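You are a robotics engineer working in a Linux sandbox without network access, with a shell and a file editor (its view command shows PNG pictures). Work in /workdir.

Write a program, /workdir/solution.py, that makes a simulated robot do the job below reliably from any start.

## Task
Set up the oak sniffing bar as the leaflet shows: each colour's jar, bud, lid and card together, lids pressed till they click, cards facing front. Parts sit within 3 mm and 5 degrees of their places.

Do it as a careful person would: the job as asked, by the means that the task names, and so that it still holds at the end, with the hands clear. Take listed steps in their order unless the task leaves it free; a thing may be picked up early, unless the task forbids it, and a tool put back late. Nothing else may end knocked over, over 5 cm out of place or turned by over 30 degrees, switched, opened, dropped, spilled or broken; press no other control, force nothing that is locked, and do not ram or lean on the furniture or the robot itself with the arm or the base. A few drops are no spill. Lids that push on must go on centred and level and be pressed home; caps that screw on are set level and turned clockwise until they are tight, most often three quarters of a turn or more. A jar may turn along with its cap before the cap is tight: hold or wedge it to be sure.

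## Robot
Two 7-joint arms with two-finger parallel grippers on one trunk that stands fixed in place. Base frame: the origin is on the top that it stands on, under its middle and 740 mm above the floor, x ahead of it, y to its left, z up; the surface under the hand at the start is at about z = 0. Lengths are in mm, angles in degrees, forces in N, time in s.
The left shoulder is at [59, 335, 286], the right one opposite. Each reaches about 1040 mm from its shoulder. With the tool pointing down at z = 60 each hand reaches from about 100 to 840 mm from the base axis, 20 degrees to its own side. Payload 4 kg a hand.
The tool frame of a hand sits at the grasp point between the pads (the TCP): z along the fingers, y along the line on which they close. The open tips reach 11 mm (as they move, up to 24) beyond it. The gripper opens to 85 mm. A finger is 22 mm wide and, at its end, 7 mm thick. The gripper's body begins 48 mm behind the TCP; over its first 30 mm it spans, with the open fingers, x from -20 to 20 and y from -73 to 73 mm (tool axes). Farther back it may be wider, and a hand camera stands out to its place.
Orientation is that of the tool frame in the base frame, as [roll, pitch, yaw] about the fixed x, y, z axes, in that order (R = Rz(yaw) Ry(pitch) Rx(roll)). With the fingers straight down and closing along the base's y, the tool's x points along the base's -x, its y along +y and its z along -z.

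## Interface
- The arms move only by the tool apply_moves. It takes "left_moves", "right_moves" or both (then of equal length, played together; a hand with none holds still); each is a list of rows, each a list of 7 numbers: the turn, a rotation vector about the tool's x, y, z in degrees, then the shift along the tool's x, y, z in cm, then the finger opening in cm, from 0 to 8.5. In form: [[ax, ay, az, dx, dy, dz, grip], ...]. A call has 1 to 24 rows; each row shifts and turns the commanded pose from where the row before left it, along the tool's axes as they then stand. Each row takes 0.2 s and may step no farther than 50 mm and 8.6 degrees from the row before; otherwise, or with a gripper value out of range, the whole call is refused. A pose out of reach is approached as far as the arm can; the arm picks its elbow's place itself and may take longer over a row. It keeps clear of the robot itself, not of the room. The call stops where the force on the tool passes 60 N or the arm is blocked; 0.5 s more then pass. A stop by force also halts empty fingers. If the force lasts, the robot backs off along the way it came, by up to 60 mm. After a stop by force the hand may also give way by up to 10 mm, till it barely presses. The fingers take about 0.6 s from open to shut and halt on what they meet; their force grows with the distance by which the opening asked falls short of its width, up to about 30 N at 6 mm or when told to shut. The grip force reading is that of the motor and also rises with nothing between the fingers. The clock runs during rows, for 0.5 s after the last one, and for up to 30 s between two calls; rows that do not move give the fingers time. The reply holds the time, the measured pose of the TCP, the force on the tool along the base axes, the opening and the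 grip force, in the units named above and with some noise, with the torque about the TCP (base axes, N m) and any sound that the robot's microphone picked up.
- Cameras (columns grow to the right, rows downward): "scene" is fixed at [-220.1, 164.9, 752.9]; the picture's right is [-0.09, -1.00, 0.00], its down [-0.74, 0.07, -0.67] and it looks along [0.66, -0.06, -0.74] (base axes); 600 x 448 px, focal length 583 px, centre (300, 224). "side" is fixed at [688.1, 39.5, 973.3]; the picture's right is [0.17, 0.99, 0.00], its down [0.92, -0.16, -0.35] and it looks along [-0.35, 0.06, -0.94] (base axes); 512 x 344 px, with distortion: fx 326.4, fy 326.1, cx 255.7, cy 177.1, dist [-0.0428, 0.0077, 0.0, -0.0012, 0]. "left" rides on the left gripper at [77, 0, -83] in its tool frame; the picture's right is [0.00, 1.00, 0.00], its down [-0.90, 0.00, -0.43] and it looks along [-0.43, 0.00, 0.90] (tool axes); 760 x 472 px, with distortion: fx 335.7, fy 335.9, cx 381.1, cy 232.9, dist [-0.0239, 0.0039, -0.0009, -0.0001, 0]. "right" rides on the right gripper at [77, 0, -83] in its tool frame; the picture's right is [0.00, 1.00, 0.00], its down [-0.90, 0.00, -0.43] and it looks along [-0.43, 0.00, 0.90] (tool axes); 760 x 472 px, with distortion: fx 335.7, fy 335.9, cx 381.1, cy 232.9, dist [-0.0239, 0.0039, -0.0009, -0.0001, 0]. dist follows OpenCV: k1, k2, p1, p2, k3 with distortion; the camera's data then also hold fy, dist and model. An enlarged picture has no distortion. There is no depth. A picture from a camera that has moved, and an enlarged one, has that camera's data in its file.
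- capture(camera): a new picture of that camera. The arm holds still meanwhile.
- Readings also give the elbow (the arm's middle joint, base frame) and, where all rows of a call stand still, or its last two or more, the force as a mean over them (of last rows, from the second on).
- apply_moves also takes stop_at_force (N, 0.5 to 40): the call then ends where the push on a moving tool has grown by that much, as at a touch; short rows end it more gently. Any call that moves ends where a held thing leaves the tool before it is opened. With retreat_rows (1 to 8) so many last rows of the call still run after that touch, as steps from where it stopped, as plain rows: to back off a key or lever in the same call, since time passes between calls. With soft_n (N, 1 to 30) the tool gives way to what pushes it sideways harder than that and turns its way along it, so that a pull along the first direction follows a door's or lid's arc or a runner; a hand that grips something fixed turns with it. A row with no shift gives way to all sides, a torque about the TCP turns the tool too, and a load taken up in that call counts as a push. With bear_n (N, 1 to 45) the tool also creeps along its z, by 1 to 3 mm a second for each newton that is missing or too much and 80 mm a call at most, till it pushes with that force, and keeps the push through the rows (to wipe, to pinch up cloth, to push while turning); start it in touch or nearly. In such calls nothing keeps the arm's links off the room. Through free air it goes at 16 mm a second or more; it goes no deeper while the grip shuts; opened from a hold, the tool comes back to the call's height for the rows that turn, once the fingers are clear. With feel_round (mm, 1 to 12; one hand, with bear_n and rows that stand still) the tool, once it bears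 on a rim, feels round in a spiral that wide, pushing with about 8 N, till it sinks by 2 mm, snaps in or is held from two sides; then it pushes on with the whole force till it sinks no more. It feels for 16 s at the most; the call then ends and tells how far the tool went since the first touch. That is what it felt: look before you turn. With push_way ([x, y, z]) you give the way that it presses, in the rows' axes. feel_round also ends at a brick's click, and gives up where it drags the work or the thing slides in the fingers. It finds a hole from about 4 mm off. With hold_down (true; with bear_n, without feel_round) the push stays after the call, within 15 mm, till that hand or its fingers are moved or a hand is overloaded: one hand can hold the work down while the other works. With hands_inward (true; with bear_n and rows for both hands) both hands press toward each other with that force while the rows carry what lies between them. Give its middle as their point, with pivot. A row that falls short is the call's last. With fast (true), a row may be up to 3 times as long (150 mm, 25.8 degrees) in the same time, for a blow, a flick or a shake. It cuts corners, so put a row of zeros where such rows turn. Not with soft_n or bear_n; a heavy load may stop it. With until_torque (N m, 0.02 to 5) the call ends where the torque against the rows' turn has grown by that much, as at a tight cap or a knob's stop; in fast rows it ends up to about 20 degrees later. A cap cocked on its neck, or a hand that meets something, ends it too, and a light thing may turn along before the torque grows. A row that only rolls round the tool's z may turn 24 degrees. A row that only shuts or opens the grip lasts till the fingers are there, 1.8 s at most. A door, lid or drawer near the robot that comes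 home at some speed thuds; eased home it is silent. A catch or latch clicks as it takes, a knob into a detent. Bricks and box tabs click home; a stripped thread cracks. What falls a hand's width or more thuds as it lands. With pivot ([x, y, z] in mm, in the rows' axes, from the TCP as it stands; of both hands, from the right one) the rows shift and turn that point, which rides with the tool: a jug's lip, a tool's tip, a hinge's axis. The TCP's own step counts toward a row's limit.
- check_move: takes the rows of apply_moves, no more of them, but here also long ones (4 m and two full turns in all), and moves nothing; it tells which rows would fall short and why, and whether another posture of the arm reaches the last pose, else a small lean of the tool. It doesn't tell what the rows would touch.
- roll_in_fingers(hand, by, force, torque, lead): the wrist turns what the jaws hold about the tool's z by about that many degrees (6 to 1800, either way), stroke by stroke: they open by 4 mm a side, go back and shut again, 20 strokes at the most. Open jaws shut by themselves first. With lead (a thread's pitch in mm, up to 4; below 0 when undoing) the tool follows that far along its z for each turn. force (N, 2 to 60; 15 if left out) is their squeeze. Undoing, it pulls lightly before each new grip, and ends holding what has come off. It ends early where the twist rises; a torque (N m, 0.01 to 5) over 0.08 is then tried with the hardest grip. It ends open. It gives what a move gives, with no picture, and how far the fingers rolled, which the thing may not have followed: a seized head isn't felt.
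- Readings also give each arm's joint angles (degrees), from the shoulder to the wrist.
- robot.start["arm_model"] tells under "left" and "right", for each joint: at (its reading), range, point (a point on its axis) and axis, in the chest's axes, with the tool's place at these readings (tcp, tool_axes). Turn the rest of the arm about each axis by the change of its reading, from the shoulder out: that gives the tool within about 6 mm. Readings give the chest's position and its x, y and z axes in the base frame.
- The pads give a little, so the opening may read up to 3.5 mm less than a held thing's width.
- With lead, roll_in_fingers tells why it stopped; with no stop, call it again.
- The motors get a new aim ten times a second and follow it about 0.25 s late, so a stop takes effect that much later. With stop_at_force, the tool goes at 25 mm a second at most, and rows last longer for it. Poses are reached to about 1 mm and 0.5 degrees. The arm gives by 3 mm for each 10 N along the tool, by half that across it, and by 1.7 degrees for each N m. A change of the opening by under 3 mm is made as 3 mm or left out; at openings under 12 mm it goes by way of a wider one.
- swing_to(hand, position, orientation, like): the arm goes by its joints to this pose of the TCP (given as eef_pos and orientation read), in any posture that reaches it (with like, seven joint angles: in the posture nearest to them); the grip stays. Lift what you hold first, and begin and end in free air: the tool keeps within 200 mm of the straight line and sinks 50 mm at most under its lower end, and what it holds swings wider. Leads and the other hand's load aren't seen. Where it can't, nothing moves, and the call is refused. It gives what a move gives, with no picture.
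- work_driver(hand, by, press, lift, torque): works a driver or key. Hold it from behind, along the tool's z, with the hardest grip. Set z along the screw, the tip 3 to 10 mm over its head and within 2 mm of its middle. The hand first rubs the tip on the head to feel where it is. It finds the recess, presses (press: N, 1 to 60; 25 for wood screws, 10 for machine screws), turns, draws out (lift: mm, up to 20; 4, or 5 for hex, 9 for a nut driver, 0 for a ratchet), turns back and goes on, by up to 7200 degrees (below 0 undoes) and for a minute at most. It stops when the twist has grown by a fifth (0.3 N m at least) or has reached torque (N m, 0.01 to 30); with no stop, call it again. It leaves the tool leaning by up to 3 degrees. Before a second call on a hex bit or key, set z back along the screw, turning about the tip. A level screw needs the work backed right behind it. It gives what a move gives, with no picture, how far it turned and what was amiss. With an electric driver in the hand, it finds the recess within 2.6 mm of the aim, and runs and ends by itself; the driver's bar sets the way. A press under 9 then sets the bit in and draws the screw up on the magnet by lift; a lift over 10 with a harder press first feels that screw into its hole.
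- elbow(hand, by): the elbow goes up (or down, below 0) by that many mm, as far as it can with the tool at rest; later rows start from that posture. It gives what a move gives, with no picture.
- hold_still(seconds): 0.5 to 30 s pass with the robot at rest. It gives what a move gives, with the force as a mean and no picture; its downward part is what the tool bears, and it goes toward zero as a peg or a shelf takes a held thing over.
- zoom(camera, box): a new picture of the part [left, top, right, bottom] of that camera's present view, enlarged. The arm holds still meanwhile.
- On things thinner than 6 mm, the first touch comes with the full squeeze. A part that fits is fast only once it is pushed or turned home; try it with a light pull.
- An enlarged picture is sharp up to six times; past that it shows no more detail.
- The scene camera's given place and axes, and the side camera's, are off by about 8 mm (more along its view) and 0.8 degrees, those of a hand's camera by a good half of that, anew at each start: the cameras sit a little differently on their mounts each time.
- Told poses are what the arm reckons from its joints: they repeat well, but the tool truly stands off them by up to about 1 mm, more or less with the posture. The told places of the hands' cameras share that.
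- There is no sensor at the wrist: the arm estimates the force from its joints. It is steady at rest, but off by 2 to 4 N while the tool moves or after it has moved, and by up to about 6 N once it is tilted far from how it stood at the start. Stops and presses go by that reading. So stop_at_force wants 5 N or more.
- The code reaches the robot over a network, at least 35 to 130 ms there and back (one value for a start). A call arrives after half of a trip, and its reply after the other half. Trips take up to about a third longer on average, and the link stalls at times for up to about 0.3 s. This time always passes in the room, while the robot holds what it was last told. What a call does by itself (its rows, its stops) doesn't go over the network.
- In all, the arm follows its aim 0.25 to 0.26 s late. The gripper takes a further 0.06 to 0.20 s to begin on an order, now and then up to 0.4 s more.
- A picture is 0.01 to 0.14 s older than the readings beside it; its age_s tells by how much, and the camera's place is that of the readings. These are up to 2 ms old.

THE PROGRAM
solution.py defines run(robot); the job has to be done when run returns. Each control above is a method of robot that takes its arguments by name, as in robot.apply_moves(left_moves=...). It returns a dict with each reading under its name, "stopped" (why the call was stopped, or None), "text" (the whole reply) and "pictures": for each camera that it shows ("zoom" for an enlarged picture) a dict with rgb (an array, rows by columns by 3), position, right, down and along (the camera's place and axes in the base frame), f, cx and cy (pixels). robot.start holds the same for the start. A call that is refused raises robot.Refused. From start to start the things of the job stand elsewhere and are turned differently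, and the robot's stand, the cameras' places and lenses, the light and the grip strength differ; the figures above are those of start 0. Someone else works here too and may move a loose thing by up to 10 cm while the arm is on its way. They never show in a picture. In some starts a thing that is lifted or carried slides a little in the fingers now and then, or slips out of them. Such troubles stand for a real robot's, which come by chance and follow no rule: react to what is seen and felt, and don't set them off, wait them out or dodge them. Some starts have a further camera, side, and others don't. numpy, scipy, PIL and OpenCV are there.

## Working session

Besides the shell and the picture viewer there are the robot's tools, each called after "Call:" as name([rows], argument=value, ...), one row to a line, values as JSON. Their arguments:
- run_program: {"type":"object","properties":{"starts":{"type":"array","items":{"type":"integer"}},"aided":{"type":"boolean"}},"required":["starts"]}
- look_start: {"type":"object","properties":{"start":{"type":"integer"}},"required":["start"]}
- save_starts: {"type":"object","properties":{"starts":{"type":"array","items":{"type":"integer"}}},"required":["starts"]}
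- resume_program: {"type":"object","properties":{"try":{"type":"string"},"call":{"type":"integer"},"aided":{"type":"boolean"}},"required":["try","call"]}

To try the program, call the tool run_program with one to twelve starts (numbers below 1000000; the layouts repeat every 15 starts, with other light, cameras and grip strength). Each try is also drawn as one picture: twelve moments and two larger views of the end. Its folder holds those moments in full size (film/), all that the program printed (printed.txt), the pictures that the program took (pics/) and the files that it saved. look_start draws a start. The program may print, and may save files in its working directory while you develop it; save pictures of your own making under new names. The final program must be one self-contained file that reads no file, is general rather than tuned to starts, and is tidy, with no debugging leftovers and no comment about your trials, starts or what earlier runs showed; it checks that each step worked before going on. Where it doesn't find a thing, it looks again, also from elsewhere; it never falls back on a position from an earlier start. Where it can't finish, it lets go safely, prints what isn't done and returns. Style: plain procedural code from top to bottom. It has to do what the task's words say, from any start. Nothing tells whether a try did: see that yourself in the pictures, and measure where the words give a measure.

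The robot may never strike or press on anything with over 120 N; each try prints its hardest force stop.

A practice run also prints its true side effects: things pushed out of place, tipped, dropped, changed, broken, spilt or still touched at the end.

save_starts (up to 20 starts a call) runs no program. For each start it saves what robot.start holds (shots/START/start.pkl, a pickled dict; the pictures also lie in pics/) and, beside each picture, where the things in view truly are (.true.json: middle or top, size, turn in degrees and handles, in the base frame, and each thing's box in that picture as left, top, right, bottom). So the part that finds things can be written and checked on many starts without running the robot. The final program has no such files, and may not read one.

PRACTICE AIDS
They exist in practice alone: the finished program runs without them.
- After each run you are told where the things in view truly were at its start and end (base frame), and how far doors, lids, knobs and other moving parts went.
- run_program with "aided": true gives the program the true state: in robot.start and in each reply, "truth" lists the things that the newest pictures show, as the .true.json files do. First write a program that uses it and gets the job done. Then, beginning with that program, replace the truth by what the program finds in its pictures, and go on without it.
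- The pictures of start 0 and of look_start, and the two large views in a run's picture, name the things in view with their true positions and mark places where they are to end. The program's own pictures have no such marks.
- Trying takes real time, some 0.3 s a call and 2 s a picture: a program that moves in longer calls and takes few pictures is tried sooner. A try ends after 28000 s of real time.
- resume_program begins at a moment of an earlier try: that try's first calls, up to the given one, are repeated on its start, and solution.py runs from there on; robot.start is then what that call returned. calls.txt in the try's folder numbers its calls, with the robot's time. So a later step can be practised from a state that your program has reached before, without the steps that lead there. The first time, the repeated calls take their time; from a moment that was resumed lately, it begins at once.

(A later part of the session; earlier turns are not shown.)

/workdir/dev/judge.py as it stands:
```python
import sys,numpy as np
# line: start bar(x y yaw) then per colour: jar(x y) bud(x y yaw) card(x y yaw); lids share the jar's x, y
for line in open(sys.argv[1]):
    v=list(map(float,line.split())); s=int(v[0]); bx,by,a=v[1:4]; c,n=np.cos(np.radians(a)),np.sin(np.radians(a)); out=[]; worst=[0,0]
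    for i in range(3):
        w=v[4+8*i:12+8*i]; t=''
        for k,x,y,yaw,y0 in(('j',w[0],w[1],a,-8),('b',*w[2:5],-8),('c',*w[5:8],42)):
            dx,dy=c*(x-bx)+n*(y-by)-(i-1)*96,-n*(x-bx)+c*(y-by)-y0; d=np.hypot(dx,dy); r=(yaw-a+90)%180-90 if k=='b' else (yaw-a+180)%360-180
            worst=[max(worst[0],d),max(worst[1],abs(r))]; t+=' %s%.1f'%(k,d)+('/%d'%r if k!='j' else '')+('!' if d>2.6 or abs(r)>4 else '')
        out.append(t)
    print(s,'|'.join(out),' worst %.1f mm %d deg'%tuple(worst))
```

View /workdir/dev/m112.png

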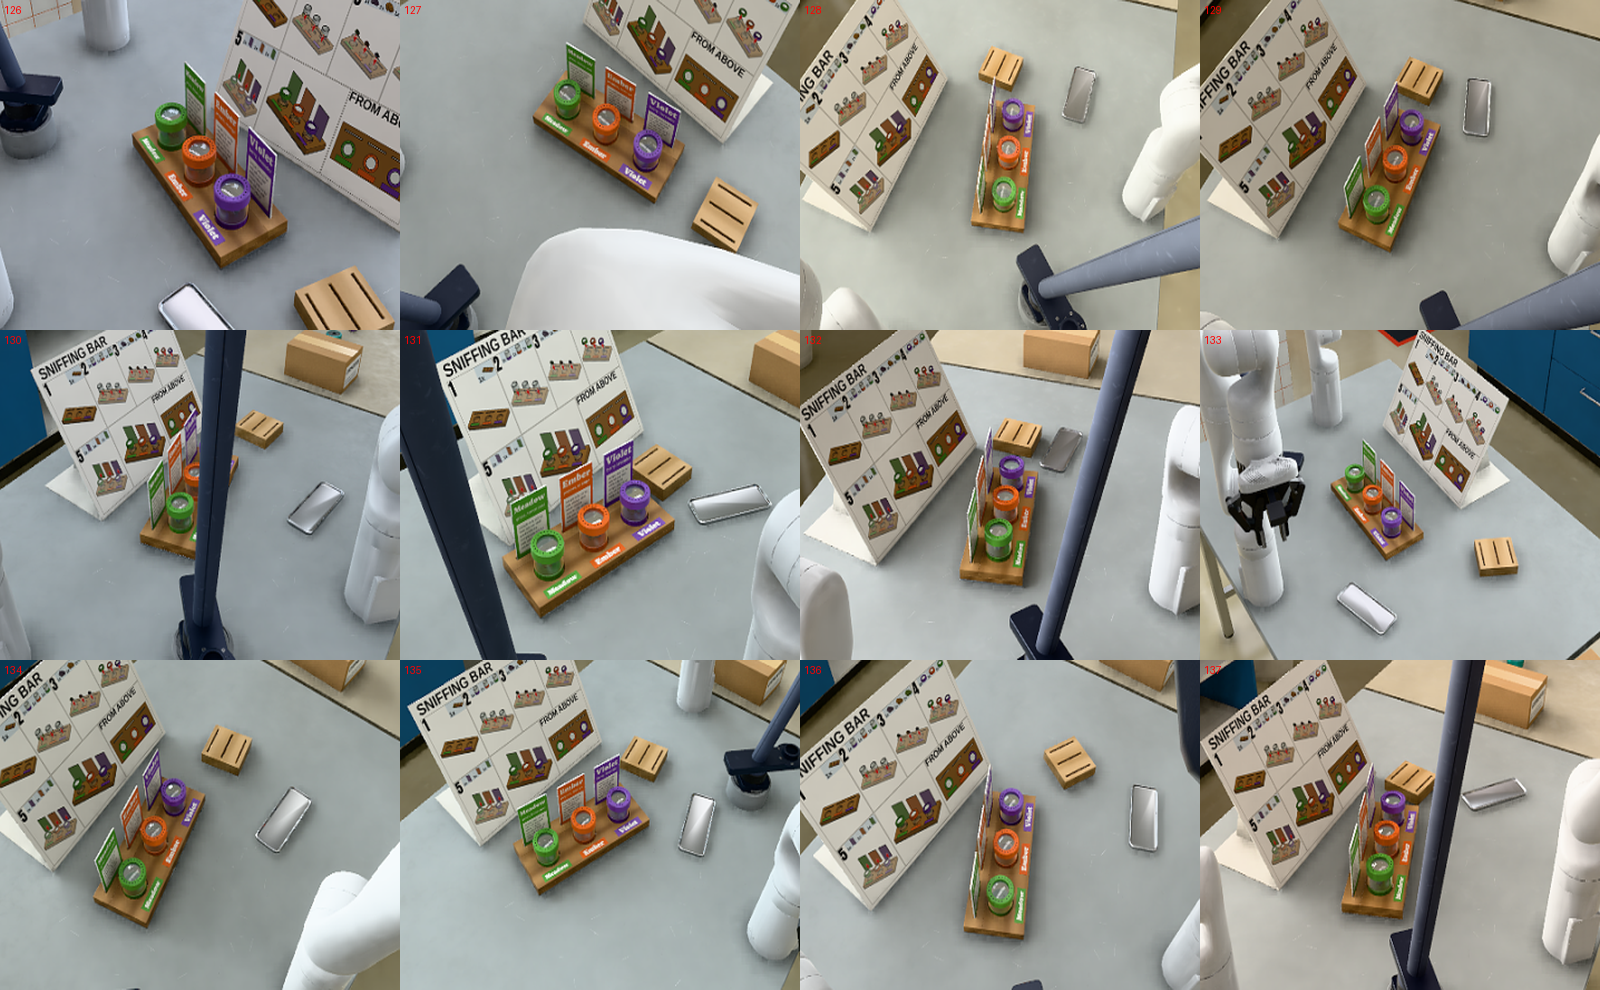

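Call:
run_program(starts=[138,139,140,141,142,143,144,145,146,147,148,149])

```text
start 138: the program ran to its end; ended at 1547 s after 1103 calls; force stops 0; side effects: none; picture: runs/113_start138/film.png
truly, at the start (base frame, mm): oak jar bar middle [302.0, -53.0, 14.0], turned -64.0 degrees; green sniffing jar middle [-6.0, 116.0, 26.0], turned -29.0 degrees; green bud middle [336.0, -415.0, 14.0], turned 14.0 degrees; green name card middle [528.0, -175.0, 63.0], turned -9.0 degrees; orange sniffing jar middle [136.0, 130.0, 26.0], turned -39.0 degrees; orange bud middle [297.0, -327.0, 14.0], turned 28.0 degrees; orange name card middle [534.0, -138.0, 63.0], turned -9.0 degrees; purple sniffing jar middle [93.0, -53.0, 26.0], turned -45.0 degrees; purple bud middle [316.0, -371.0, 14.0], turned 42.0 degrees; purple name card middle [522.0, -213.0, 63.0], turned -9.0 degrees; green lens lid middle [297.0, 169.0, 8.0], turned -51.0 degrees; orange lens lid middle [53.0, 188.0, 8.0], turned -53.0 degrees; purple lens lid middle [150.0, 260.0, 8.0], turned -56.0 degrees; leaflet middle [509.0, 195.0, 133.0], turned -49.0 degrees; card holder middle [528.0, -177.0, 13.0], turned -9.0 degrees; sample tray middle [316.0, -371.0, 4.0], turned -66.0 degrees
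truly, at the end (base frame, mm): oak jar bar middle [302.0, -53.0, 14.0], turned -64.0 degrees; green sniffing jar middle [251.0, 29.0, 41.0], turned -32.0 degrees; green bud middle [250.0, 29.0, 45.0], turned -61.0 degrees; green name card middle [298.0, 52.0, 73.0], turned -64.0 degrees; orange sniffing jar middle [294.0, -57.0, 41.0], turned -60.0 degrees; orange bud middle [294.0, -58.0, 45.0], turned -63.0 degrees; orange name card middle [341.0, -34.0, 73.0], turned -64.0 degrees; purple sniffing jar middle [339.0, -143.0, 41.0], turned -108.0 degrees; purple bud middle [337.0, -144.0, 45.0], turned -63.0 degrees; purple name card middle [385.0, -120.0, 73.0], turned -64.0 degrees; green lens lid middle [251.0, 29.0, 69.0], turned -114.0 degrees; orange lens lid middle [294.0, -57.0, 69.0], turned -116.0 degrees; purple lens lid middle [339.0, -143.0, 69.0], turned -90.0 degrees
Trouble with the green bud: it slips out of the fingers
Trouble with the purple lid: the fingers met something

start 139: the program ran to its end; ended at 1539 s after 997 calls; force stops 0; side effects: none; picture: runs/113_start139/film.png
truly, at the start (base frame, mm): oak jar bar middle [343.0, -86.0, 14.0], turned -39.0 degrees; green sniffing jar middle [40.0, 129.0, 26.0], turned -5.0 degrees; green bud middle [453.0, -451.0, 14.0], turned 39.0 degrees; green name card middle [514.0, -233.0, 63.0], turned -52.0 degrees; orange sniffing jar middle [195.0, 110.0, 26.0], turned -53.0 degrees; orange bud middle [381.0, -388.0, 14.0], turned 53.0 degrees; orange name card middle [544.0, -210.0, 63.0], turned -52.0 degrees; purple sniffing jar middle [109.0, 2.0, 26.0], turned -68.0 degrees; purple bud middle [417.0, -420.0, 14.0], turned 67.0 degrees; purple name card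 middle [484.0, -256.0, 63.0], turned -52.0 degrees; green lens lid middle [299.0, 180.0, 8.0], turned -68.0 degrees; orange lens lid middle [129.0, 158.0, 8.0], turned -45.0 degrees; purple lens lid middle [181.0, 226.0, 8.0], turned -70.0 degrees; leaflet middle [602.0, 49.0, 133.0], turned -53.0 degrees; sample tray middle [417.0, -420.0, 4.0], turned -41.0 degrees; card holder middle [513.0, -234.0, 13.0], turned -52.0 degrees
truly, at the end (base frame, mm): oak jar bar middle [343.0, -86.0, 14.0], turned -39.0 degrees; green sniffing jar middle [263.0, -31.0, 41.0], turned -43.0 degrees; green bud middle [262.0, -32.0, 45.0], turned -39.0 degrees; green name card middle [295.0, 7.0, 73.0], turned -39.0 degrees; orange sniffing jar middle [339.0, -92.0, 41.0], turned -109.0 degrees; orange bud middle [340.0, -92.0, 45.0], turned -39.0 degrees; orange name card middle [370.0, -52.0, 73.0], turned -39.0 degrees; purple sniffing jar middle [413.0, -152.0, 41.0], turned -32.0 degrees; purple bud middle [413.0, -153.0, 45.0], turned -41.0 degrees; purple name card middle [445.0, -112.0, 73.0], turned -39.0 degrees; green lens lid middle [263.0, -31.0, 69.0], turned -77.0 degrees; orange lens lid middle [339.0, -92.0, 69.0], turned -24.0 degrees; purple lens lid middle [413.0, -152.0, 69.0], turned -108.0 degrees
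Trouble with the purple card: the hand lost its load or was stopped on its way up
Trouble with the purple card: the hand lost its load or was stopped on its way up
Trouble with the purple card: the fingers met something
Trouble with the purple card: the fingers met something
Trouble with the purple card: the fingers met something
Trouble with the purple card: the fingers met something

start 140: the program ran to its end; ended at 858 s after 612 calls; force stops 0; side effects: none; picture: runs/113_start140/film.png
truly, at the start (base frame, mm): oak jar bar middle [322.0, -47.0, 14.0], turned -56.0 degrees; green sniffing jar middle [20.0, 129.0, 26.0], turned -65.0 degrees; green bud middle [326.0, -326.0, 14.0], turned 74.0 degrees; green name card middle [527.0, -223.0, 63.0], turned -58.0 degrees; orange sniffing jar middle [172.0, 96.0, 26.0], turned -53.0 degrees; orange bud middle [231.0, -316.0, 14.0], turned 88.0 degrees; orange name card middle [560.0, -203.0, 63.0], turned -58.0 degrees; purple sniffing jar middle [72.0, -127.0, 26.0], turned -48.0 degrees; purple bud middle [279.0, -321.0, 14.0], turned 102.0 degrees; purple name card middle [495.0, -244.0, 63.0], turned -58.0 degrees; green lens lid middle [258.0, 179.0, 8.0], turned -44.0 degrees; orange lens lid middle [86.0, 202.0, 8.0], turned -66.0 degrees; purple lens lid middle [178.0, 244.0, 8.0], turned -28.0 degrees; leaflet middle [606.0, 100.0, 133.0], turned -47.0 degrees; card holder middle [526.0, -224.0, 13.0], turned -58.0 degrees; sample tray middle [279.0, -321.0, 4.0], turned -6.0 degrees
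truly, at the end (base frame, mm): oak jar bar middle [322.0, -47.0, 14.0], turned -56.0 degrees; green sniffing jar middle [261.0, 27.0, 41.0], turned -118.0 degrees; green bud middle [262.0, 28.0, 45.0], turned -56.0 degrees; green name card middle [304.0, 56.0, 73.0], turned -56.0 degrees; orange sniffing jar middle [315.0, -51.0, 41.0], turned -137.0 degrees; orange bud middle [315.0, -51.0, 45.0], turned -58.0 degrees; orange name card middle [358.0, -23.0, 73.0], turned -56.0 degrees; purple sniffing jar middle [371.0, -130.0, 41.0], turned -114.0 degrees; purple bud middle [369.0, -131.0, 45.0], turned -57.0 degrees; purple name card middle [412.0, -102.0, 73.0], turned -56.0 degrees; green lens lid middle [261.0, 27.0, 69.0], turned -70.0 degrees; orange lens lid middle [315.0, -51.0, 69.0], turned -91.0 degrees; purple lens lid middle [371.0, -130.0, 69.0], turned -37.0 degrees
Trouble with the green bud: it slips out of the fingers

start 141: the program ran to its end; ended at 837 s after 606 calls; force stops 0; side effects: none; picture: runs/113_start141/film.png
truly, at the start (base frame, mm): oak jar bar middle [342.0, -66.0, 14.0], turned -50.0 degrees; green sniffing jar middle [16.0, 133.0, 26.0], turned -60.0 degrees; green bud middle [423.0, -354.0, 14.0], turned 38.0 degrees; green name card middle [567.0, -270.0, 63.0], turned -58.0 degrees; orange sniffing jar middle [141.0, 97.0, 26.0], turned -78.0 degrees; orange bud middle [352.0, -290.0, 14.0], turned 52.0 degrees; orange name card middle [599.0, -249.0, 63.0], turned -58.0 degrees; purple sniffing jar middle [77.0, -125.0, 26.0], turned -6.0 degrees; purple bud middle [387.0, -322.0, 14.0], turned 66.0 degrees; purple name card middle [535.0, -290.0, 63.0], turned -58.0 degrees;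 green lens lid middle [303.0, 240.0, 8.0], turned -63.0 degrees; orange lens lid middle [213.0, 181.0, 8.0], turned -69.0 degrees; purple lens lid middle [182.0, 319.0, 8.0], turned -29.0 degrees; leaflet middle [550.0, 85.0, 133.0], turned -36.0 degrees; sample tray middle [387.0, -322.0, 4.0], turned -42.0 degrees; card holder middle [566.0, -270.0, 13.0], turned -58.0 degrees
truly, at the end (base frame, mm): oak jar bar middle [342.0, -66.0, 14.0], turned -50.0 degrees; green sniffing jar middle [273.0, 2.0, 41.0], turned -110.0 degrees; green bud middle [272.0, 3.0, 45.0], turned -50.0 degrees; green name card middle [313.0, 35.0, 73.0], turned -50.0 degrees; orange sniffing jar middle [336.0, -70.0, 41.0], turned 96.0 degrees; orange bud middle [337.0, -71.0, 45.0], turned -50.0 degrees; orange name card middle [375.0, -38.0, 73.0], turned -50.0 degrees; purple sniffing jar middle [397.0, -145.0, 41.0], turned -26.0 degrees; purple bud middle [397.0, -145.0, 45.0], turned -50.0 degrees; purple name card middle [436.0, -111.0, 73.0], turned -50.0 degrees; green lens lid middle [273.0, 2.0, 69.0], turned -83.0 degrees; orange lens lid middle [336.0, -70.0, 69.0], turned -45.0 degrees; purple lens lid middle [397.0, -145.0, 69.0], turned -64.0 degrees

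start 142: the program ran to its end; ended at 974 s after 1099 calls; force stops 0; side effects: none; picture: runs/113_start142/film.png
truly, at the start (base frame, mm): oak jar bar middle [442.0, 55.0, 14.0], turned -76.0 degrees; green sniffing jar middle [206.0, 356.0, 26.0], turned -114.0 degrees; green bud middle [259.0, -324.0, 14.0], turned -6.0 degrees; green name card middle [500.0, -216.0, 63.0], turned -76.0 degrees; orange sniffing jar middle [403.0, 293.0, 26.0], turned -96.0 degrees; orange bud middle [252.0, -228.0, 14.0], turned 8.0 degrees; orange name card middle [537.0, -207.0, 63.0], turned -76.0 degrees; purple sniffing jar middle [292.0, 244.0, 26.0], turned -84.0 degrees; purple bud middle [255.0, -276.0, 14.0], turned 22.0 degrees; purple name card middle [463.0, -225.0, 63.0], turned -76.0 degrees; green lens lid middle [491.0, 287.0, 8.0], turned -85.0 degrees; orange lens lid middle [348.0, 370.0, 8.0], turned -76.0 degrees; purple lens lid middle [552.0, 377.0, 8.0], turned -113.0 degrees; card holder middle [498.0, -216.0, 13.0], turned -76.0 degrees; leaflet middle [695.0, 92.0, 133.0], turned -87.0 degrees; sample tray middle [255.0, -276.0, 4.0], turned -86.0 degrees
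truly, at the end (base frame, mm): oak jar bar middle [442.0, 55.0, 14.0], turned -76.0 degrees; green sniffing jar middle [411.0, 147.0, 41.0], turned -100.0 degrees; green bud middle [410.0, 146.0, 45.0], turned -75.0 degrees; green name card middle [461.0, 158.0, 73.0], turned -76.0 degrees; orange sniffing jar middle [435.0, 54.0, 41.0], turned -125.0 degrees; orange bud middle [435.0, 54.0, 45.0], turned -76.0 degrees; orange name card middle [484.0, 66.0, 73.0], turned -76.0 degrees; purple sniffing jar middle [458.0, -41.0, 41.0], turned -130.0 degrees; purple bud middle [457.0, -41.0, 45.0], turned -76.0 degrees; purple name card middle [505.0, -29.0, 73.0], turned -76.0 degrees; green lens lid middle [411.0, 147.0, 69.0], turned -146.0 degrees; orange lens lid middle [435.0, 54.0, 69.0], turned -93.0 degrees; purple lens lid middle [458.0, -41.0, 69.0], turned -160.0 degrees; stock carton middle [400.0, -670.0, 45.0], turned -93.0 degrees
Trouble with the green jar: it is not seen in its seat
Trouble with the purple lid: no hand finds a clear way there

start 143: the program ran to its end; ended at 1100 s after 806 calls; force stops 0; side effects: none; picture: runs/113_start143/film.png
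truly, at the start (base frame, mm): oak jar bar middle [292.0, -77.0, 14.0], turned -37.0 degrees; green sniffing jar middle [2.0, 148.0, 26.0], turned -65.0 degrees; green bud middle [388.0, -388.0, 14.0], turned 32.0 degrees; green name card middle [525.0, -196.0, 63.0], turned -51.0 degrees; orange sniffing jar middle [144.0, 124.0, 26.0], turned -32.0 degrees; orange bud middle [324.0, -317.0, 14.0], turned 46.0 degrees; orange name card middle [554.0, -172.0, 63.0], turned -51.0 degrees; purple sniffing jar middle [37.0, -88.0, 26.0], turned -38.0 degrees; purple bud middle [356.0, -353.0, 14.0], turned 60.0 degrees; purple name card middle [495.0, -219.0, 63.0], turned -51.0 degrees; green lens lid middle [234.0, 192.0, 8.0], turned -53.0 degrees; orange lens lid middle [64.0, 91.0, 8.0], turned -52.0 degrees; purple lens lid middle [75.0, 203.0, 8.0], turned -27.0 degrees; leaflet middle [520.0, 172.0, 133.0], turned -51.0 degrees; sample tray middle [356.0, -353.0, 4.0], turned -48.0 degrees; card holder middle [524.0, -196.0, 13.0], turned -51.0 degrees
truly, at the end (base frame, mm): oak jar bar middle [292.0, -77.0, 14.0], turned -37.0 degrees; green sniffing jar middle [210.0, -25.0, 41.0], turned -99.0 degrees; green bud middle [209.0, -26.0, 45.0], turned -36.0 degrees; green name card middle [241.0, 15.0, 73.0], turned -37.0 degrees; orange sniffing jar middle [287.0, -84.0, 41.0], turned 156.0 degrees; orange bud middle [287.0, -84.0, 45.0], turned -36.0 degrees; orange name card middle [319.0, -43.0, 73.0], turned -37.0 degrees; purple sniffing jar middle [364.0, -142.0, 41.0], turned -60.0 degrees; purple bud middle [363.0, -143.0, 45.0], turned -37.0 degrees; purple name card middle [395.0, -100.0, 73.0], turned -37.0 degrees; green lens lid middle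 [210.0, -25.0, 69.0], turned -105.0 degrees; orange lens lid middle [287.0, -84.0, 69.0], turned -75.0 degrees; purple lens lid middle [364.0, -142.0, 69.0], turned 146.0 degrees
Trouble with the green bud: it slips out of the fingers

start 144: the program ran to its end; ended at 861 s after 601 calls; force stops 0; side effects: none; picture: runs/113_start144/film.png
truly, at the start (base frame, mm): oak jar bar middle [360.0, -47.0, 14.0], turned -48.0 degrees; green sniffing jar middle [54.0, 110.0, 26.0], turned -51.0 degrees; green bud middle [476.0, -345.0, 14.0], turned 47.0 degrees; green name card middle [560.0, -210.0, 63.0], turned -51.0 degrees; orange sniffing jar middle [179.0, 91.0, 26.0], turned -41.0 degrees; orange bud middle [395.0, -293.0, 14.0], turned 61.0 degrees; orange name card middle [589.0, -186.0, 63.0], turned -51.0 degrees; purple sniffing jar middle [134.0, -54.0, 26.0], turned -52.0 degrees; purple bud middle [436.0, -319.0, 14.0], turned 75.0 degrees; purple name card middle [530.0, -234.0, 63.0], turned -51.0 degrees; green lens lid middle [247.0, 203.0, 8.0], turned -49.0 degrees; orange lens lid middle [123.0, 156.0, 8.0], turned -65.0 degrees; purple lens lid middle [191.0, 319.0, 8.0], turned -23.0 degrees; leaflet middle [550.0, 138.0, 133.0], turned -49.0 degrees; sample tray middle [435.0, -319.0, 4.0], turned -33.0 degrees; card holder middle [559.0, -211.0, 13.0], turned -51.0 degrees
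truly, at the end (base frame, mm): oak jar bar middle [360.0, -47.0, 14.0], turned -48.0 degrees; green sniffing jar middle [290.0, 19.0, 41.0], turned -97.0 degrees; green bud middle [290.0, 17.0, 45.0], turned -49.0 degrees; green name card middle [328.0, 54.0, 73.0], turned -48.0 degrees; orange sniffing jar middle [354.0, -51.0, 41.0], turned 134.0 degrees; orange bud middle [353.0, -51.0, 45.0], turned -48.0 degrees; orange name card middle [392.0, -18.0, 73.0], turned -48.0 degrees; purple sniffing jar middle [419.0, -123.0, 41.0], turned -41.0 degrees; purple bud middle [418.0, -123.0, 45.0], turned -47.0 degrees; purple name card middle [456.0, -89.0, 73.0], turned -48.0 degrees; green lens lid middle [290.0, 19.0, 69.0], turned -97.0 degrees; orange lens lid middle [354.0, -51.0, 69.0], turned -113.0 degrees; purple lens lid middle [419.0, -123.0, 69.0], turned -71.0 degrees

start 145: the program ran to its end; ended at 927 s after 617 calls; force stops 0; side effects: none; picture: runs/113_start145/film.png
truly, at the start (base frame, mm): oak jar bar middle [359.0, -45.0, 14.0], turned -31.0 degrees; green sniffing jar middle [-19.0, 131.0, 26.0], turned -64.0 degrees; green bud middle [320.0, -353.0, 14.0], turned 28.0 degrees; green name card middle [573.0, -264.0, 63.0], turned -50.0 degrees; orange sniffing jar middle [157.0, 79.0, 26.0], turned -41.0 degrees; orange bud middle [260.0, -278.0, 14.0], turned 42.0 degrees; orange name card middle [602.0, -239.0, 63.0], turned -50.0 degrees; purple sniffing jar middle [121.0, -120.0, 26.0], turned -25.0 degrees; purple bud middle [290.0, -316.0, 14.0], turned 56.0 degrees; purple name card middle [544.0, -288.0, 63.0], turned -50.0 degrees; green lens lid middle [225.0, 128.0, 8.0], turned -56.0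 degrees; orange lens lid middle [69.0, 187.0, 8.0], turned -73.0 degrees; purple lens lid middle [311.0, 246.0, 8.0], turned -66.0 degrees; leaflet middle [555.0, 82.0, 133.0], turned -45.0 degrees; card holder middle [572.0, -264.0, 13.0], turned -50.0 degrees; sample tray middle [290.0, -316.0, 4.0], turned -52.0 degrees
truly, at the end (base frame, mm): oak jar bar middle [359.0, -45.0, 14.0], turned -31.0 degrees; green sniffing jar middle [273.0, -3.0, 41.0], turned 160.0 degrees; green bud middle [273.0, -3.0, 45.0], turned -30.0 degrees; green name card middle [299.0, 41.0, 73.0], turned -30.0 degrees; orange sniffing jar middle [355.0, -52.0, 41.0], turned -27.0 degrees; orange bud middle [354.0, -54.0, 45.0], turned -30.0 degrees; orange name card middle [381.0, -8.0, 73.0], turned -31.0 degrees; purple sniffing jar middle [438.0, -101.0, 41.0], turned 80.0 degrees; purple bud middle [437.0, -102.0, 45.0], turned -30.0 degrees; purple name card middle [465.0, -57.0, 73.0], turned -31.0 degrees; green lens lid middle [273.0, -3.0, 69.0], turned -72.0 degrees; orange lens lid middle [355.0, -52.0, 69.0], turned -89.0 degrees; purple lens lid middle [438.0, -101.0, 69.0], turned -96.0 degrees
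Trouble with the orange card: the hand lost its load or was stopped on its way up

start 146: the program ran to its end; ended at 775 s after 572 calls; force stops 0; side effects: none; picture: runs/113_start146/film.png
truly, at the start (base frame, mm): oak jar bar middle [350.0, -74.0, 14.0], turned -51.0 degrees; green sniffing jar middle [78.0, 55.0, 26.0], turned -20.0 degrees; green bud middle [479.0, -392.0, 14.0], turned 8.0 degrees; green name card middle [539.0, -210.0, 63.0], turned -46.0 degrees; orange sniffing jar middle [199.0, 56.0, 26.0], turned -47.0 degrees; orange bud middle [449.0, -300.0, 14.0], turned 22.0 degrees; orange name card middle [566.0, -183.0, 63.0], turned -46.0 degrees; purple sniffing jar middle [107.0, -86.0, 26.0], turned -36.0 degrees; purple bud middle [464.0, -346.0, 14.0], turned 36.0 degrees; purple name card middle [511.0, -237.0, 63.0], turned -46.0 degrees; green lens lid middle [295.0, 169.0, 8.0], turned -64.0 degrees; orange lens lid middle [126.0, 166.0, 8.0], turned -46.0 degrees; purple lens lid middle [201.0, 246.0, 8.0], turned -23.0 degrees; leaflet middle [576.0, 22.0, 133.0], turned -38.0 degrees; card holder middle [538.0, -211.0, 13.0], turned -46.0 degrees; sample tray middle [463.0, -346.0, 4.0], turned -72.0 degrees
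truly, at the end (base frame, mm): oak jar bar middle [350.0, -74.0, 14.0], turned -51.0 degrees; green sniffing jar middle [284.0, -4.0, 41.0], turned 19.0 degrees; green bud middle [284.0, -4.0, 45.0], turned -53.0 degrees; green name card middle [324.0, 28.0, 73.0], turned -51.0 degrees; orange sniffing jar middle [344.0, -78.0, 41.0], turned -7.0 degrees; orange bud middle [343.0, -79.0, 45.0], turned -52.0 degrees; orange name card middle [384.0, -47.0, 73.0], turned -51.0 degrees; purple sniffing jar middle [403.0, -153.0, 41.0], turned -130.0 degrees; purple bud middle [403.0, -154.0, 45.0], turned -50.0 degrees; purple name card middle [443.0, -121.0, 73.0], turned -52.0 degrees; green lens lid middle [284.0, -4.0, 69.0], turned -86.0 degrees; orange lens lid middle [344.0, -78.0, 69.0], turned -97.0 degrees; purple lens lid middle [403.0, -153.0, 69.0], turned -74.0 degrees

start 147: the program ran to its end; ended at 1370 s after 927 calls; force stops 0; side effects: none; picture: runs/113_start147/film.png
truly, at the start (base frame, mm): oak jar bar middle [361.0, -114.0, 14.0], turned -36.0 degrees; green sniffing jar middle [79.0, -85.0, 26.0], turned -8.0 degrees; green bud middle [543.0, -400.0, 14.0], turned 29.0 degrees; green name card middle [594.0, -282.0, 63.0], turned -48.0 degrees; orange sniffing jar middle [185.0, 56.0, 26.0], turned -37.0 degrees; orange bud middle [483.0, -325.0, 14.0], turned 43.0 degrees; orange name card middle [623.0, -257.0, 63.0], turned -48.0 degrees; purple sniffing jar middle [154.0, -33.0, 26.0], turned -39.0 degrees; purple bud middle [513.0, -362.0, 14.0], turned 57.0 degrees; purple name card middle [566.0, -307.0, 63.0], turned -48.0 degrees; green lens lid middle [265.0, 129.0, 8.0], turned -40.0 degrees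; orange lens lid middle [66.0, 112.0, 8.0], turned -43.0 degrees; purple lens lid middle [134.0, 160.0, 8.0], turned -63.0 degrees; leaflet middle [588.0, 43.0, 133.0], turned -55.0 degrees; sample tray middle [513.0, -363.0, 4.0], turned -51.0 degrees; card holder middle [594.0, -283.0, 13.0], turned -48.0 degrees
truly, at the end (base frame, mm): oak jar bar middle [361.0, -114.0, 14.0], turned -36.0 degrees; green sniffing jar middle [279.0, -63.0, 41.0], turned 61.0 degrees; green bud middle [280.0, -63.0, 45.0], turned -37.0 degrees; green name card middle [309.0, -22.0, 73.0], turned -36.0 degrees; orange sniffing jar middle [357.0, -120.0, 41.0], turned 16.0 degrees; orange bud middle [357.0, -121.0, 45.0], turned -36.0 degrees; orange name card middle [387.0, -79.0, 73.0], turned -36.0 degrees; purple sniffing jar middle [434.0, -176.0, 41.0], turned 90.0 degrees; purple bud middle [433.0, -176.0, 45.0], turned -37.0 degrees; purple name card middle [465.0, -136.0, 73.0], turned -36.0 degrees; green lens lid middle [279.0, -63.0, 69.0], turned -75.0 degrees; orange lens lid middle [357.0, -120.0, 69.0], turned -79.0 degrees; purple lens lid middle [434.0, -176.0, 69.0], turned -99.0 degrees
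Trouble with the green bud: it slips out of the fingers
Trouble with the orange lid: it is not where it was
Trouble with the purple card: stopped in row 1 (right hand): the held thing left the tool; the commanded pose is now the measured one
Trouble with the purple card: it is not where it was
Trouble with the purple card: it is not where it was

start 148: the program ran to its end; ended at 1136 s after 772 calls; force stops 0; side effects: none; picture: runs/113_start148/film.png
truly, at the start (base frame, mm): oak jar bar middle [296.0, -48.0, 14.0], turned -46.0 degrees; green sniffing jar middle [-10.0, 119.0, 26.0], turned -48.0 degrees; green bud middle [370.0, -366.0, 14.0], turned 49.0 degrees; green name card middle [643.0, -150.0, 63.0], turned -77.0 degrees; orange sniffing jar middle [154.0, 133.0, 26.0], turned -36.0 degrees; orange bud middle [288.0, -317.0, 14.0], turned 63.0 degrees; orange name card middle [680.0, -141.0, 63.0], turned -77.0 degrees; purple sniffing jar middle [120.0, -36.0, 26.0], turned -35.0 degrees; purple bud middle [329.0, -341.0, 14.0], turned 77.0 degrees; purple name card middle [606.0, -158.0, 63.0], turned -77.0 degrees; green lens lid middle [261.0, 213.0, 8.0], turned -49.0 degrees; orange lens lid middle [73.0, 225.0, 8.0], turned -50.0 degrees; purple lens lid middle [173.0, 267.0, 8.0], turned -31.0 degrees; leaflet middle [462.0, 225.0, 133.0], turned -47.0 degrees; sample tray middle [329.0, -341.0, 4.0], turned -31.0 degrees; card holder middle [642.0, -150.0, 13.0], turned -77.0 degrees
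truly, at the end (base frame, mm): oak jar bar middle [296.0, -48.0, 14.0], turned -46.0 degrees; green sniffing jar middle [115.0, 166.0, 25.0], turned -25.0 degrees; green bud middle [371.0, -367.0, 14.0], turned 49.0 degrees; green name card middle [261.0, 52.0, 73.0], turned -46.0 degrees; orange sniffing jar middle [290.0, -54.0, 41.0], turned -160.0 degrees; orange bud middle [290.0, -53.0, 45.0], turned -49.0 degrees; orange name card middle [327.0, -18.0, 73.0], turned -46.0 degrees; purple sniffing jar middle [356.0, -122.0, 41.0], turned -50.0 degrees; purple bud middle [355.0, -121.0, 45.0], turned -47.0 degrees; purple name card middle [393.0, -87.0, 73.0], turned -46.0 degrees; green lens lid middle [261.0, 213.0, 8.0], turned -49.0 degrees; orange lens lid middle [290.0, -54.0, 69.0], turned 174.0 degrees; purple lens lid middle [356.0, -122.0, 69.0], turned -48.0 degrees
Trouble with the green jar: stopped in row 9 (right hand): the held thing left the tool; the commanded pose is now the measured one
Trouble with the green jar: it is not where it was
Trouble with the green jar: it is not where it was
Trouble with the green jar: it is not where it was
Trouble with the green jar: it is not where it was
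Trouble with the green jar: it is not where it was
Trouble with the green jar: it is not where it was
Trouble with the green jar: it is not where it was
Trouble with the green jar: it is not where it was
Trouble with the green jar: it is not where it was
Trouble with the green jar: it is not where it was
Trouble with the green jar: it is not where it was
Trouble with the orange bud: it slips out of the fingers
Trouble with the green card: the hand lost its load or was stopped on its way up
Not done: the green jar is not set in
Not done: the green bud is not set in
Not done: the green lid is not set in

start 149: the program ran to its end; ended at 822 s after 581 calls; force stops 0; side effects: none; picture: runs/113_start149/film.png
truly, at the start (base frame, mm): oak jar bar middle [371.0, -55.0, 14.0], turned -30.0 degrees; green sniffing jar middle [71.0, -68.0, 26.0], turned -7.0 degrees; green bud middle [440.0, -396.0, 14.0], turned 36.0 degrees; green name card middle [592.0, -254.0, 63.0], turned -31.0 degrees; orange sniffing jar middle [188.0, 78.0, 26.0], turned -66.0 degrees; orange bud middle [372.0, -329.0, 14.0], turned 50.0 degrees; orange name card middle [611.0, -222.0, 63.0], turned -31.0 degrees; purple sniffing jar middle [126.0, -13.0, 26.0], turned -45.0 degrees; purple bud middle [406.0, -363.0, 14.0], turned 64.0 degrees; purple name card middle [572.0, -287.0, 63.0], turned -31.0 degrees; green lens lid middle [273.0, 157.0, 8.0], turned -43.0 degrees; orange lens lid middle [60.0, 125.0, 8.0], turned -74.0 degrees; purple lens lid middle [155.0, 179.0, 8.0], turned -69.0 degrees; leaflet middle [567.0, 105.0, 133.0], turned -40.0 degrees; sample tray middle [406.0, -363.0, 4.0], turned -44.0 degrees; card holder middle [591.0, -255.0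, 13.0], turned -31.0 degrees
truly, at the end (base frame, mm): oak jar bar middle [371.0, -55.0, 14.0], turned -30.0 degrees; green sniffing jar middle [284.0, -15.0, 41.0], turned -17.0 degrees; green bud middle [285.0, -15.0, 45.0], turned -31.0 degrees; green name card middle [309.0, 30.0, 73.0], turned -30.0 degrees; orange sniffing jar middle [367.0, -62.0, 41.0], turned -67.0 degrees; orange bud middle [366.0, -62.0, 45.0], turned -28.0 degrees; orange name card middle [392.0, -18.0, 73.0], turned -30.0 degrees; purple sniffing jar middle [450.0, -110.0, 41.0], turned 38.0 degrees; purple bud middle [451.0, -111.0, 45.0], turned -31.0 degrees; purple name card middle [476.0, -66.0, 73.0], turned -30.0 degrees; green lens lid middle [284.0, -15.0, 69.0], turned -58.0 degrees; orange lens lid middle [367.0, -62.0, 69.0], turned 116.0 degrees; purple lens lid middle [450.0, -110.0, 69.0], turned -99.0 degrees
```

```bash
cd /workdir; cp solution.py dev/sol_113.py; cat > dev/e113.txt <<'E'
138 302 -53 -64 251 29 250 29 -61 298 52 -64 294 -57 294 -58 -63 341 -34 -64 339 -143 337 -144 -63 385 -120 -64
139 343 -86 -39 263 -31 262 -32 -39 295 7 -39 339 -92 340 -92 -39 370 -52 -39 413 -152 413 -153 -41 445 -112 -39
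140 322 -47 -56 261 27 262 28 -56 304 56 -56 315 -51 315 -51 -58 358 -23 -56 371 -130 369 -131 -57 412 -102 -56
141 342 -66 -50 273 2 272 3 -50 313 35 -50 336 -70 337 -71 -50 375 -38 -50 397 -145 397 -145 -50 436 -111 -50
142 442 55 -76 411 147 410 146 -75 461 158 -76 435 54 435 54 -76 484 66 -76 458 -41 457 -41 -76 505 -29 -76
143 292 -77 -37 210 -25 209 -26 -36 241 15 -37 287 -84 287 -84 -36 319 -43 -37 364 -142 363 -143 -37 395 -100 -37
144 360 -47 -48 290 19 290 17 -49 328 54 -48 354 -51 353 -51 -48 392 -18 -48 419 -123 418 -123 -47 456 -89 -48
145 359 -45 -31 273 -3 273 -3 -30 299 41 -30 355 -52 354 -54 -30 381 -8 -31 438 -101 437 -102 -30 465 -57 -31
146 350 -74 -51 284 -4 284 -4 -53 324 28 -51 344 -78 343 -79 -52 384 -47 -51 403 -153 403 -154 -50 443 -121 -52
147 361 -114 -36 279 -63 280 -63 -37 309 -22 -36 357 -120 357 -121 -36 387 -79 -36 434 -176 433 -176 -37 465 -136 -36
149 371 -55 -30 284 -15 285 -15 -31 309 30 -30 367 -62 366 -62 -28 392 -18 -30 450 -110 451 -111 -31 476 -66 -30
E
python3 dev/judge.py dev/e113.txt
```

```text
138  j1.9 b2.8/3! c0.5/0| j0.9 b1.7/1 c1.4/0| j2.1 b1.2/1 c3.3/0!  worst 3.3 mm 3 deg
139  j0.9 b1.4/0 c0.2/0| j1.1 b2.0/0 c1.5/0| j0.8 b0.6/-2 c2.0/0  worst 2.0 mm 2 deg
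140  j1.3 b0.3/0 c0.9/0| j0.6 b0.6/-2 c1.3/0| j2.2 b0.1/-1 c1.9/0  worst 2.2 mm 2 deg
141  j1.2 b2.2/0 c0.7/0| j1.1 b1.1/0 c1.3/0| j0.7 b0.7/0 c1.5/0  worst 2.2 mm 0 deg
142  j0.8 b1.0/1 c1.5/0| j1.2 b1.2/0 c1.5/0| j1.1 b1.0/0 c1.4/0  worst 1.5 mm 1 deg
143  j0.8 b1.6/1 c0.8/0| j0.6 b0.6/1 c1.8/0| j0.8 b2.0/0 c1.6/0  worst 2.0 mm 1 deg
144  j0.2 b2.0/-1 c1.9/0| j1.4 b1.7/0 c1.2/0| j1.0 b0.8/1 c1.4/0  worst 2.0 mm 1 deg
145  j0.7 b0.7/1 c0.9/1| j0.2 b2.3/1 c1.1/0| j0.9 b0.7/1 c2.5/0  worst 2.5 mm 1 deg
146  j0.8 b0.8/-2 c2.0/0| j1.1 b0.8/-1 c1.5/0| j1.4 b1.3/1 c1.2/-1  worst 2.0 mm 2 deg
147  j1.1 b1.7/-1 c1.9/0| j0.8 b0.9/0 c1.7/0| j0.9 b1.3/-1 c1.7/0  worst 1.9 mm 1 deg
149  j1.1 b1.6/-1 c0.6/0| j0.1 b1.0/2 c0.6/0| j0.2 b1.4/-1 c1.1/0  worst 1.6 mm 2 deg
```

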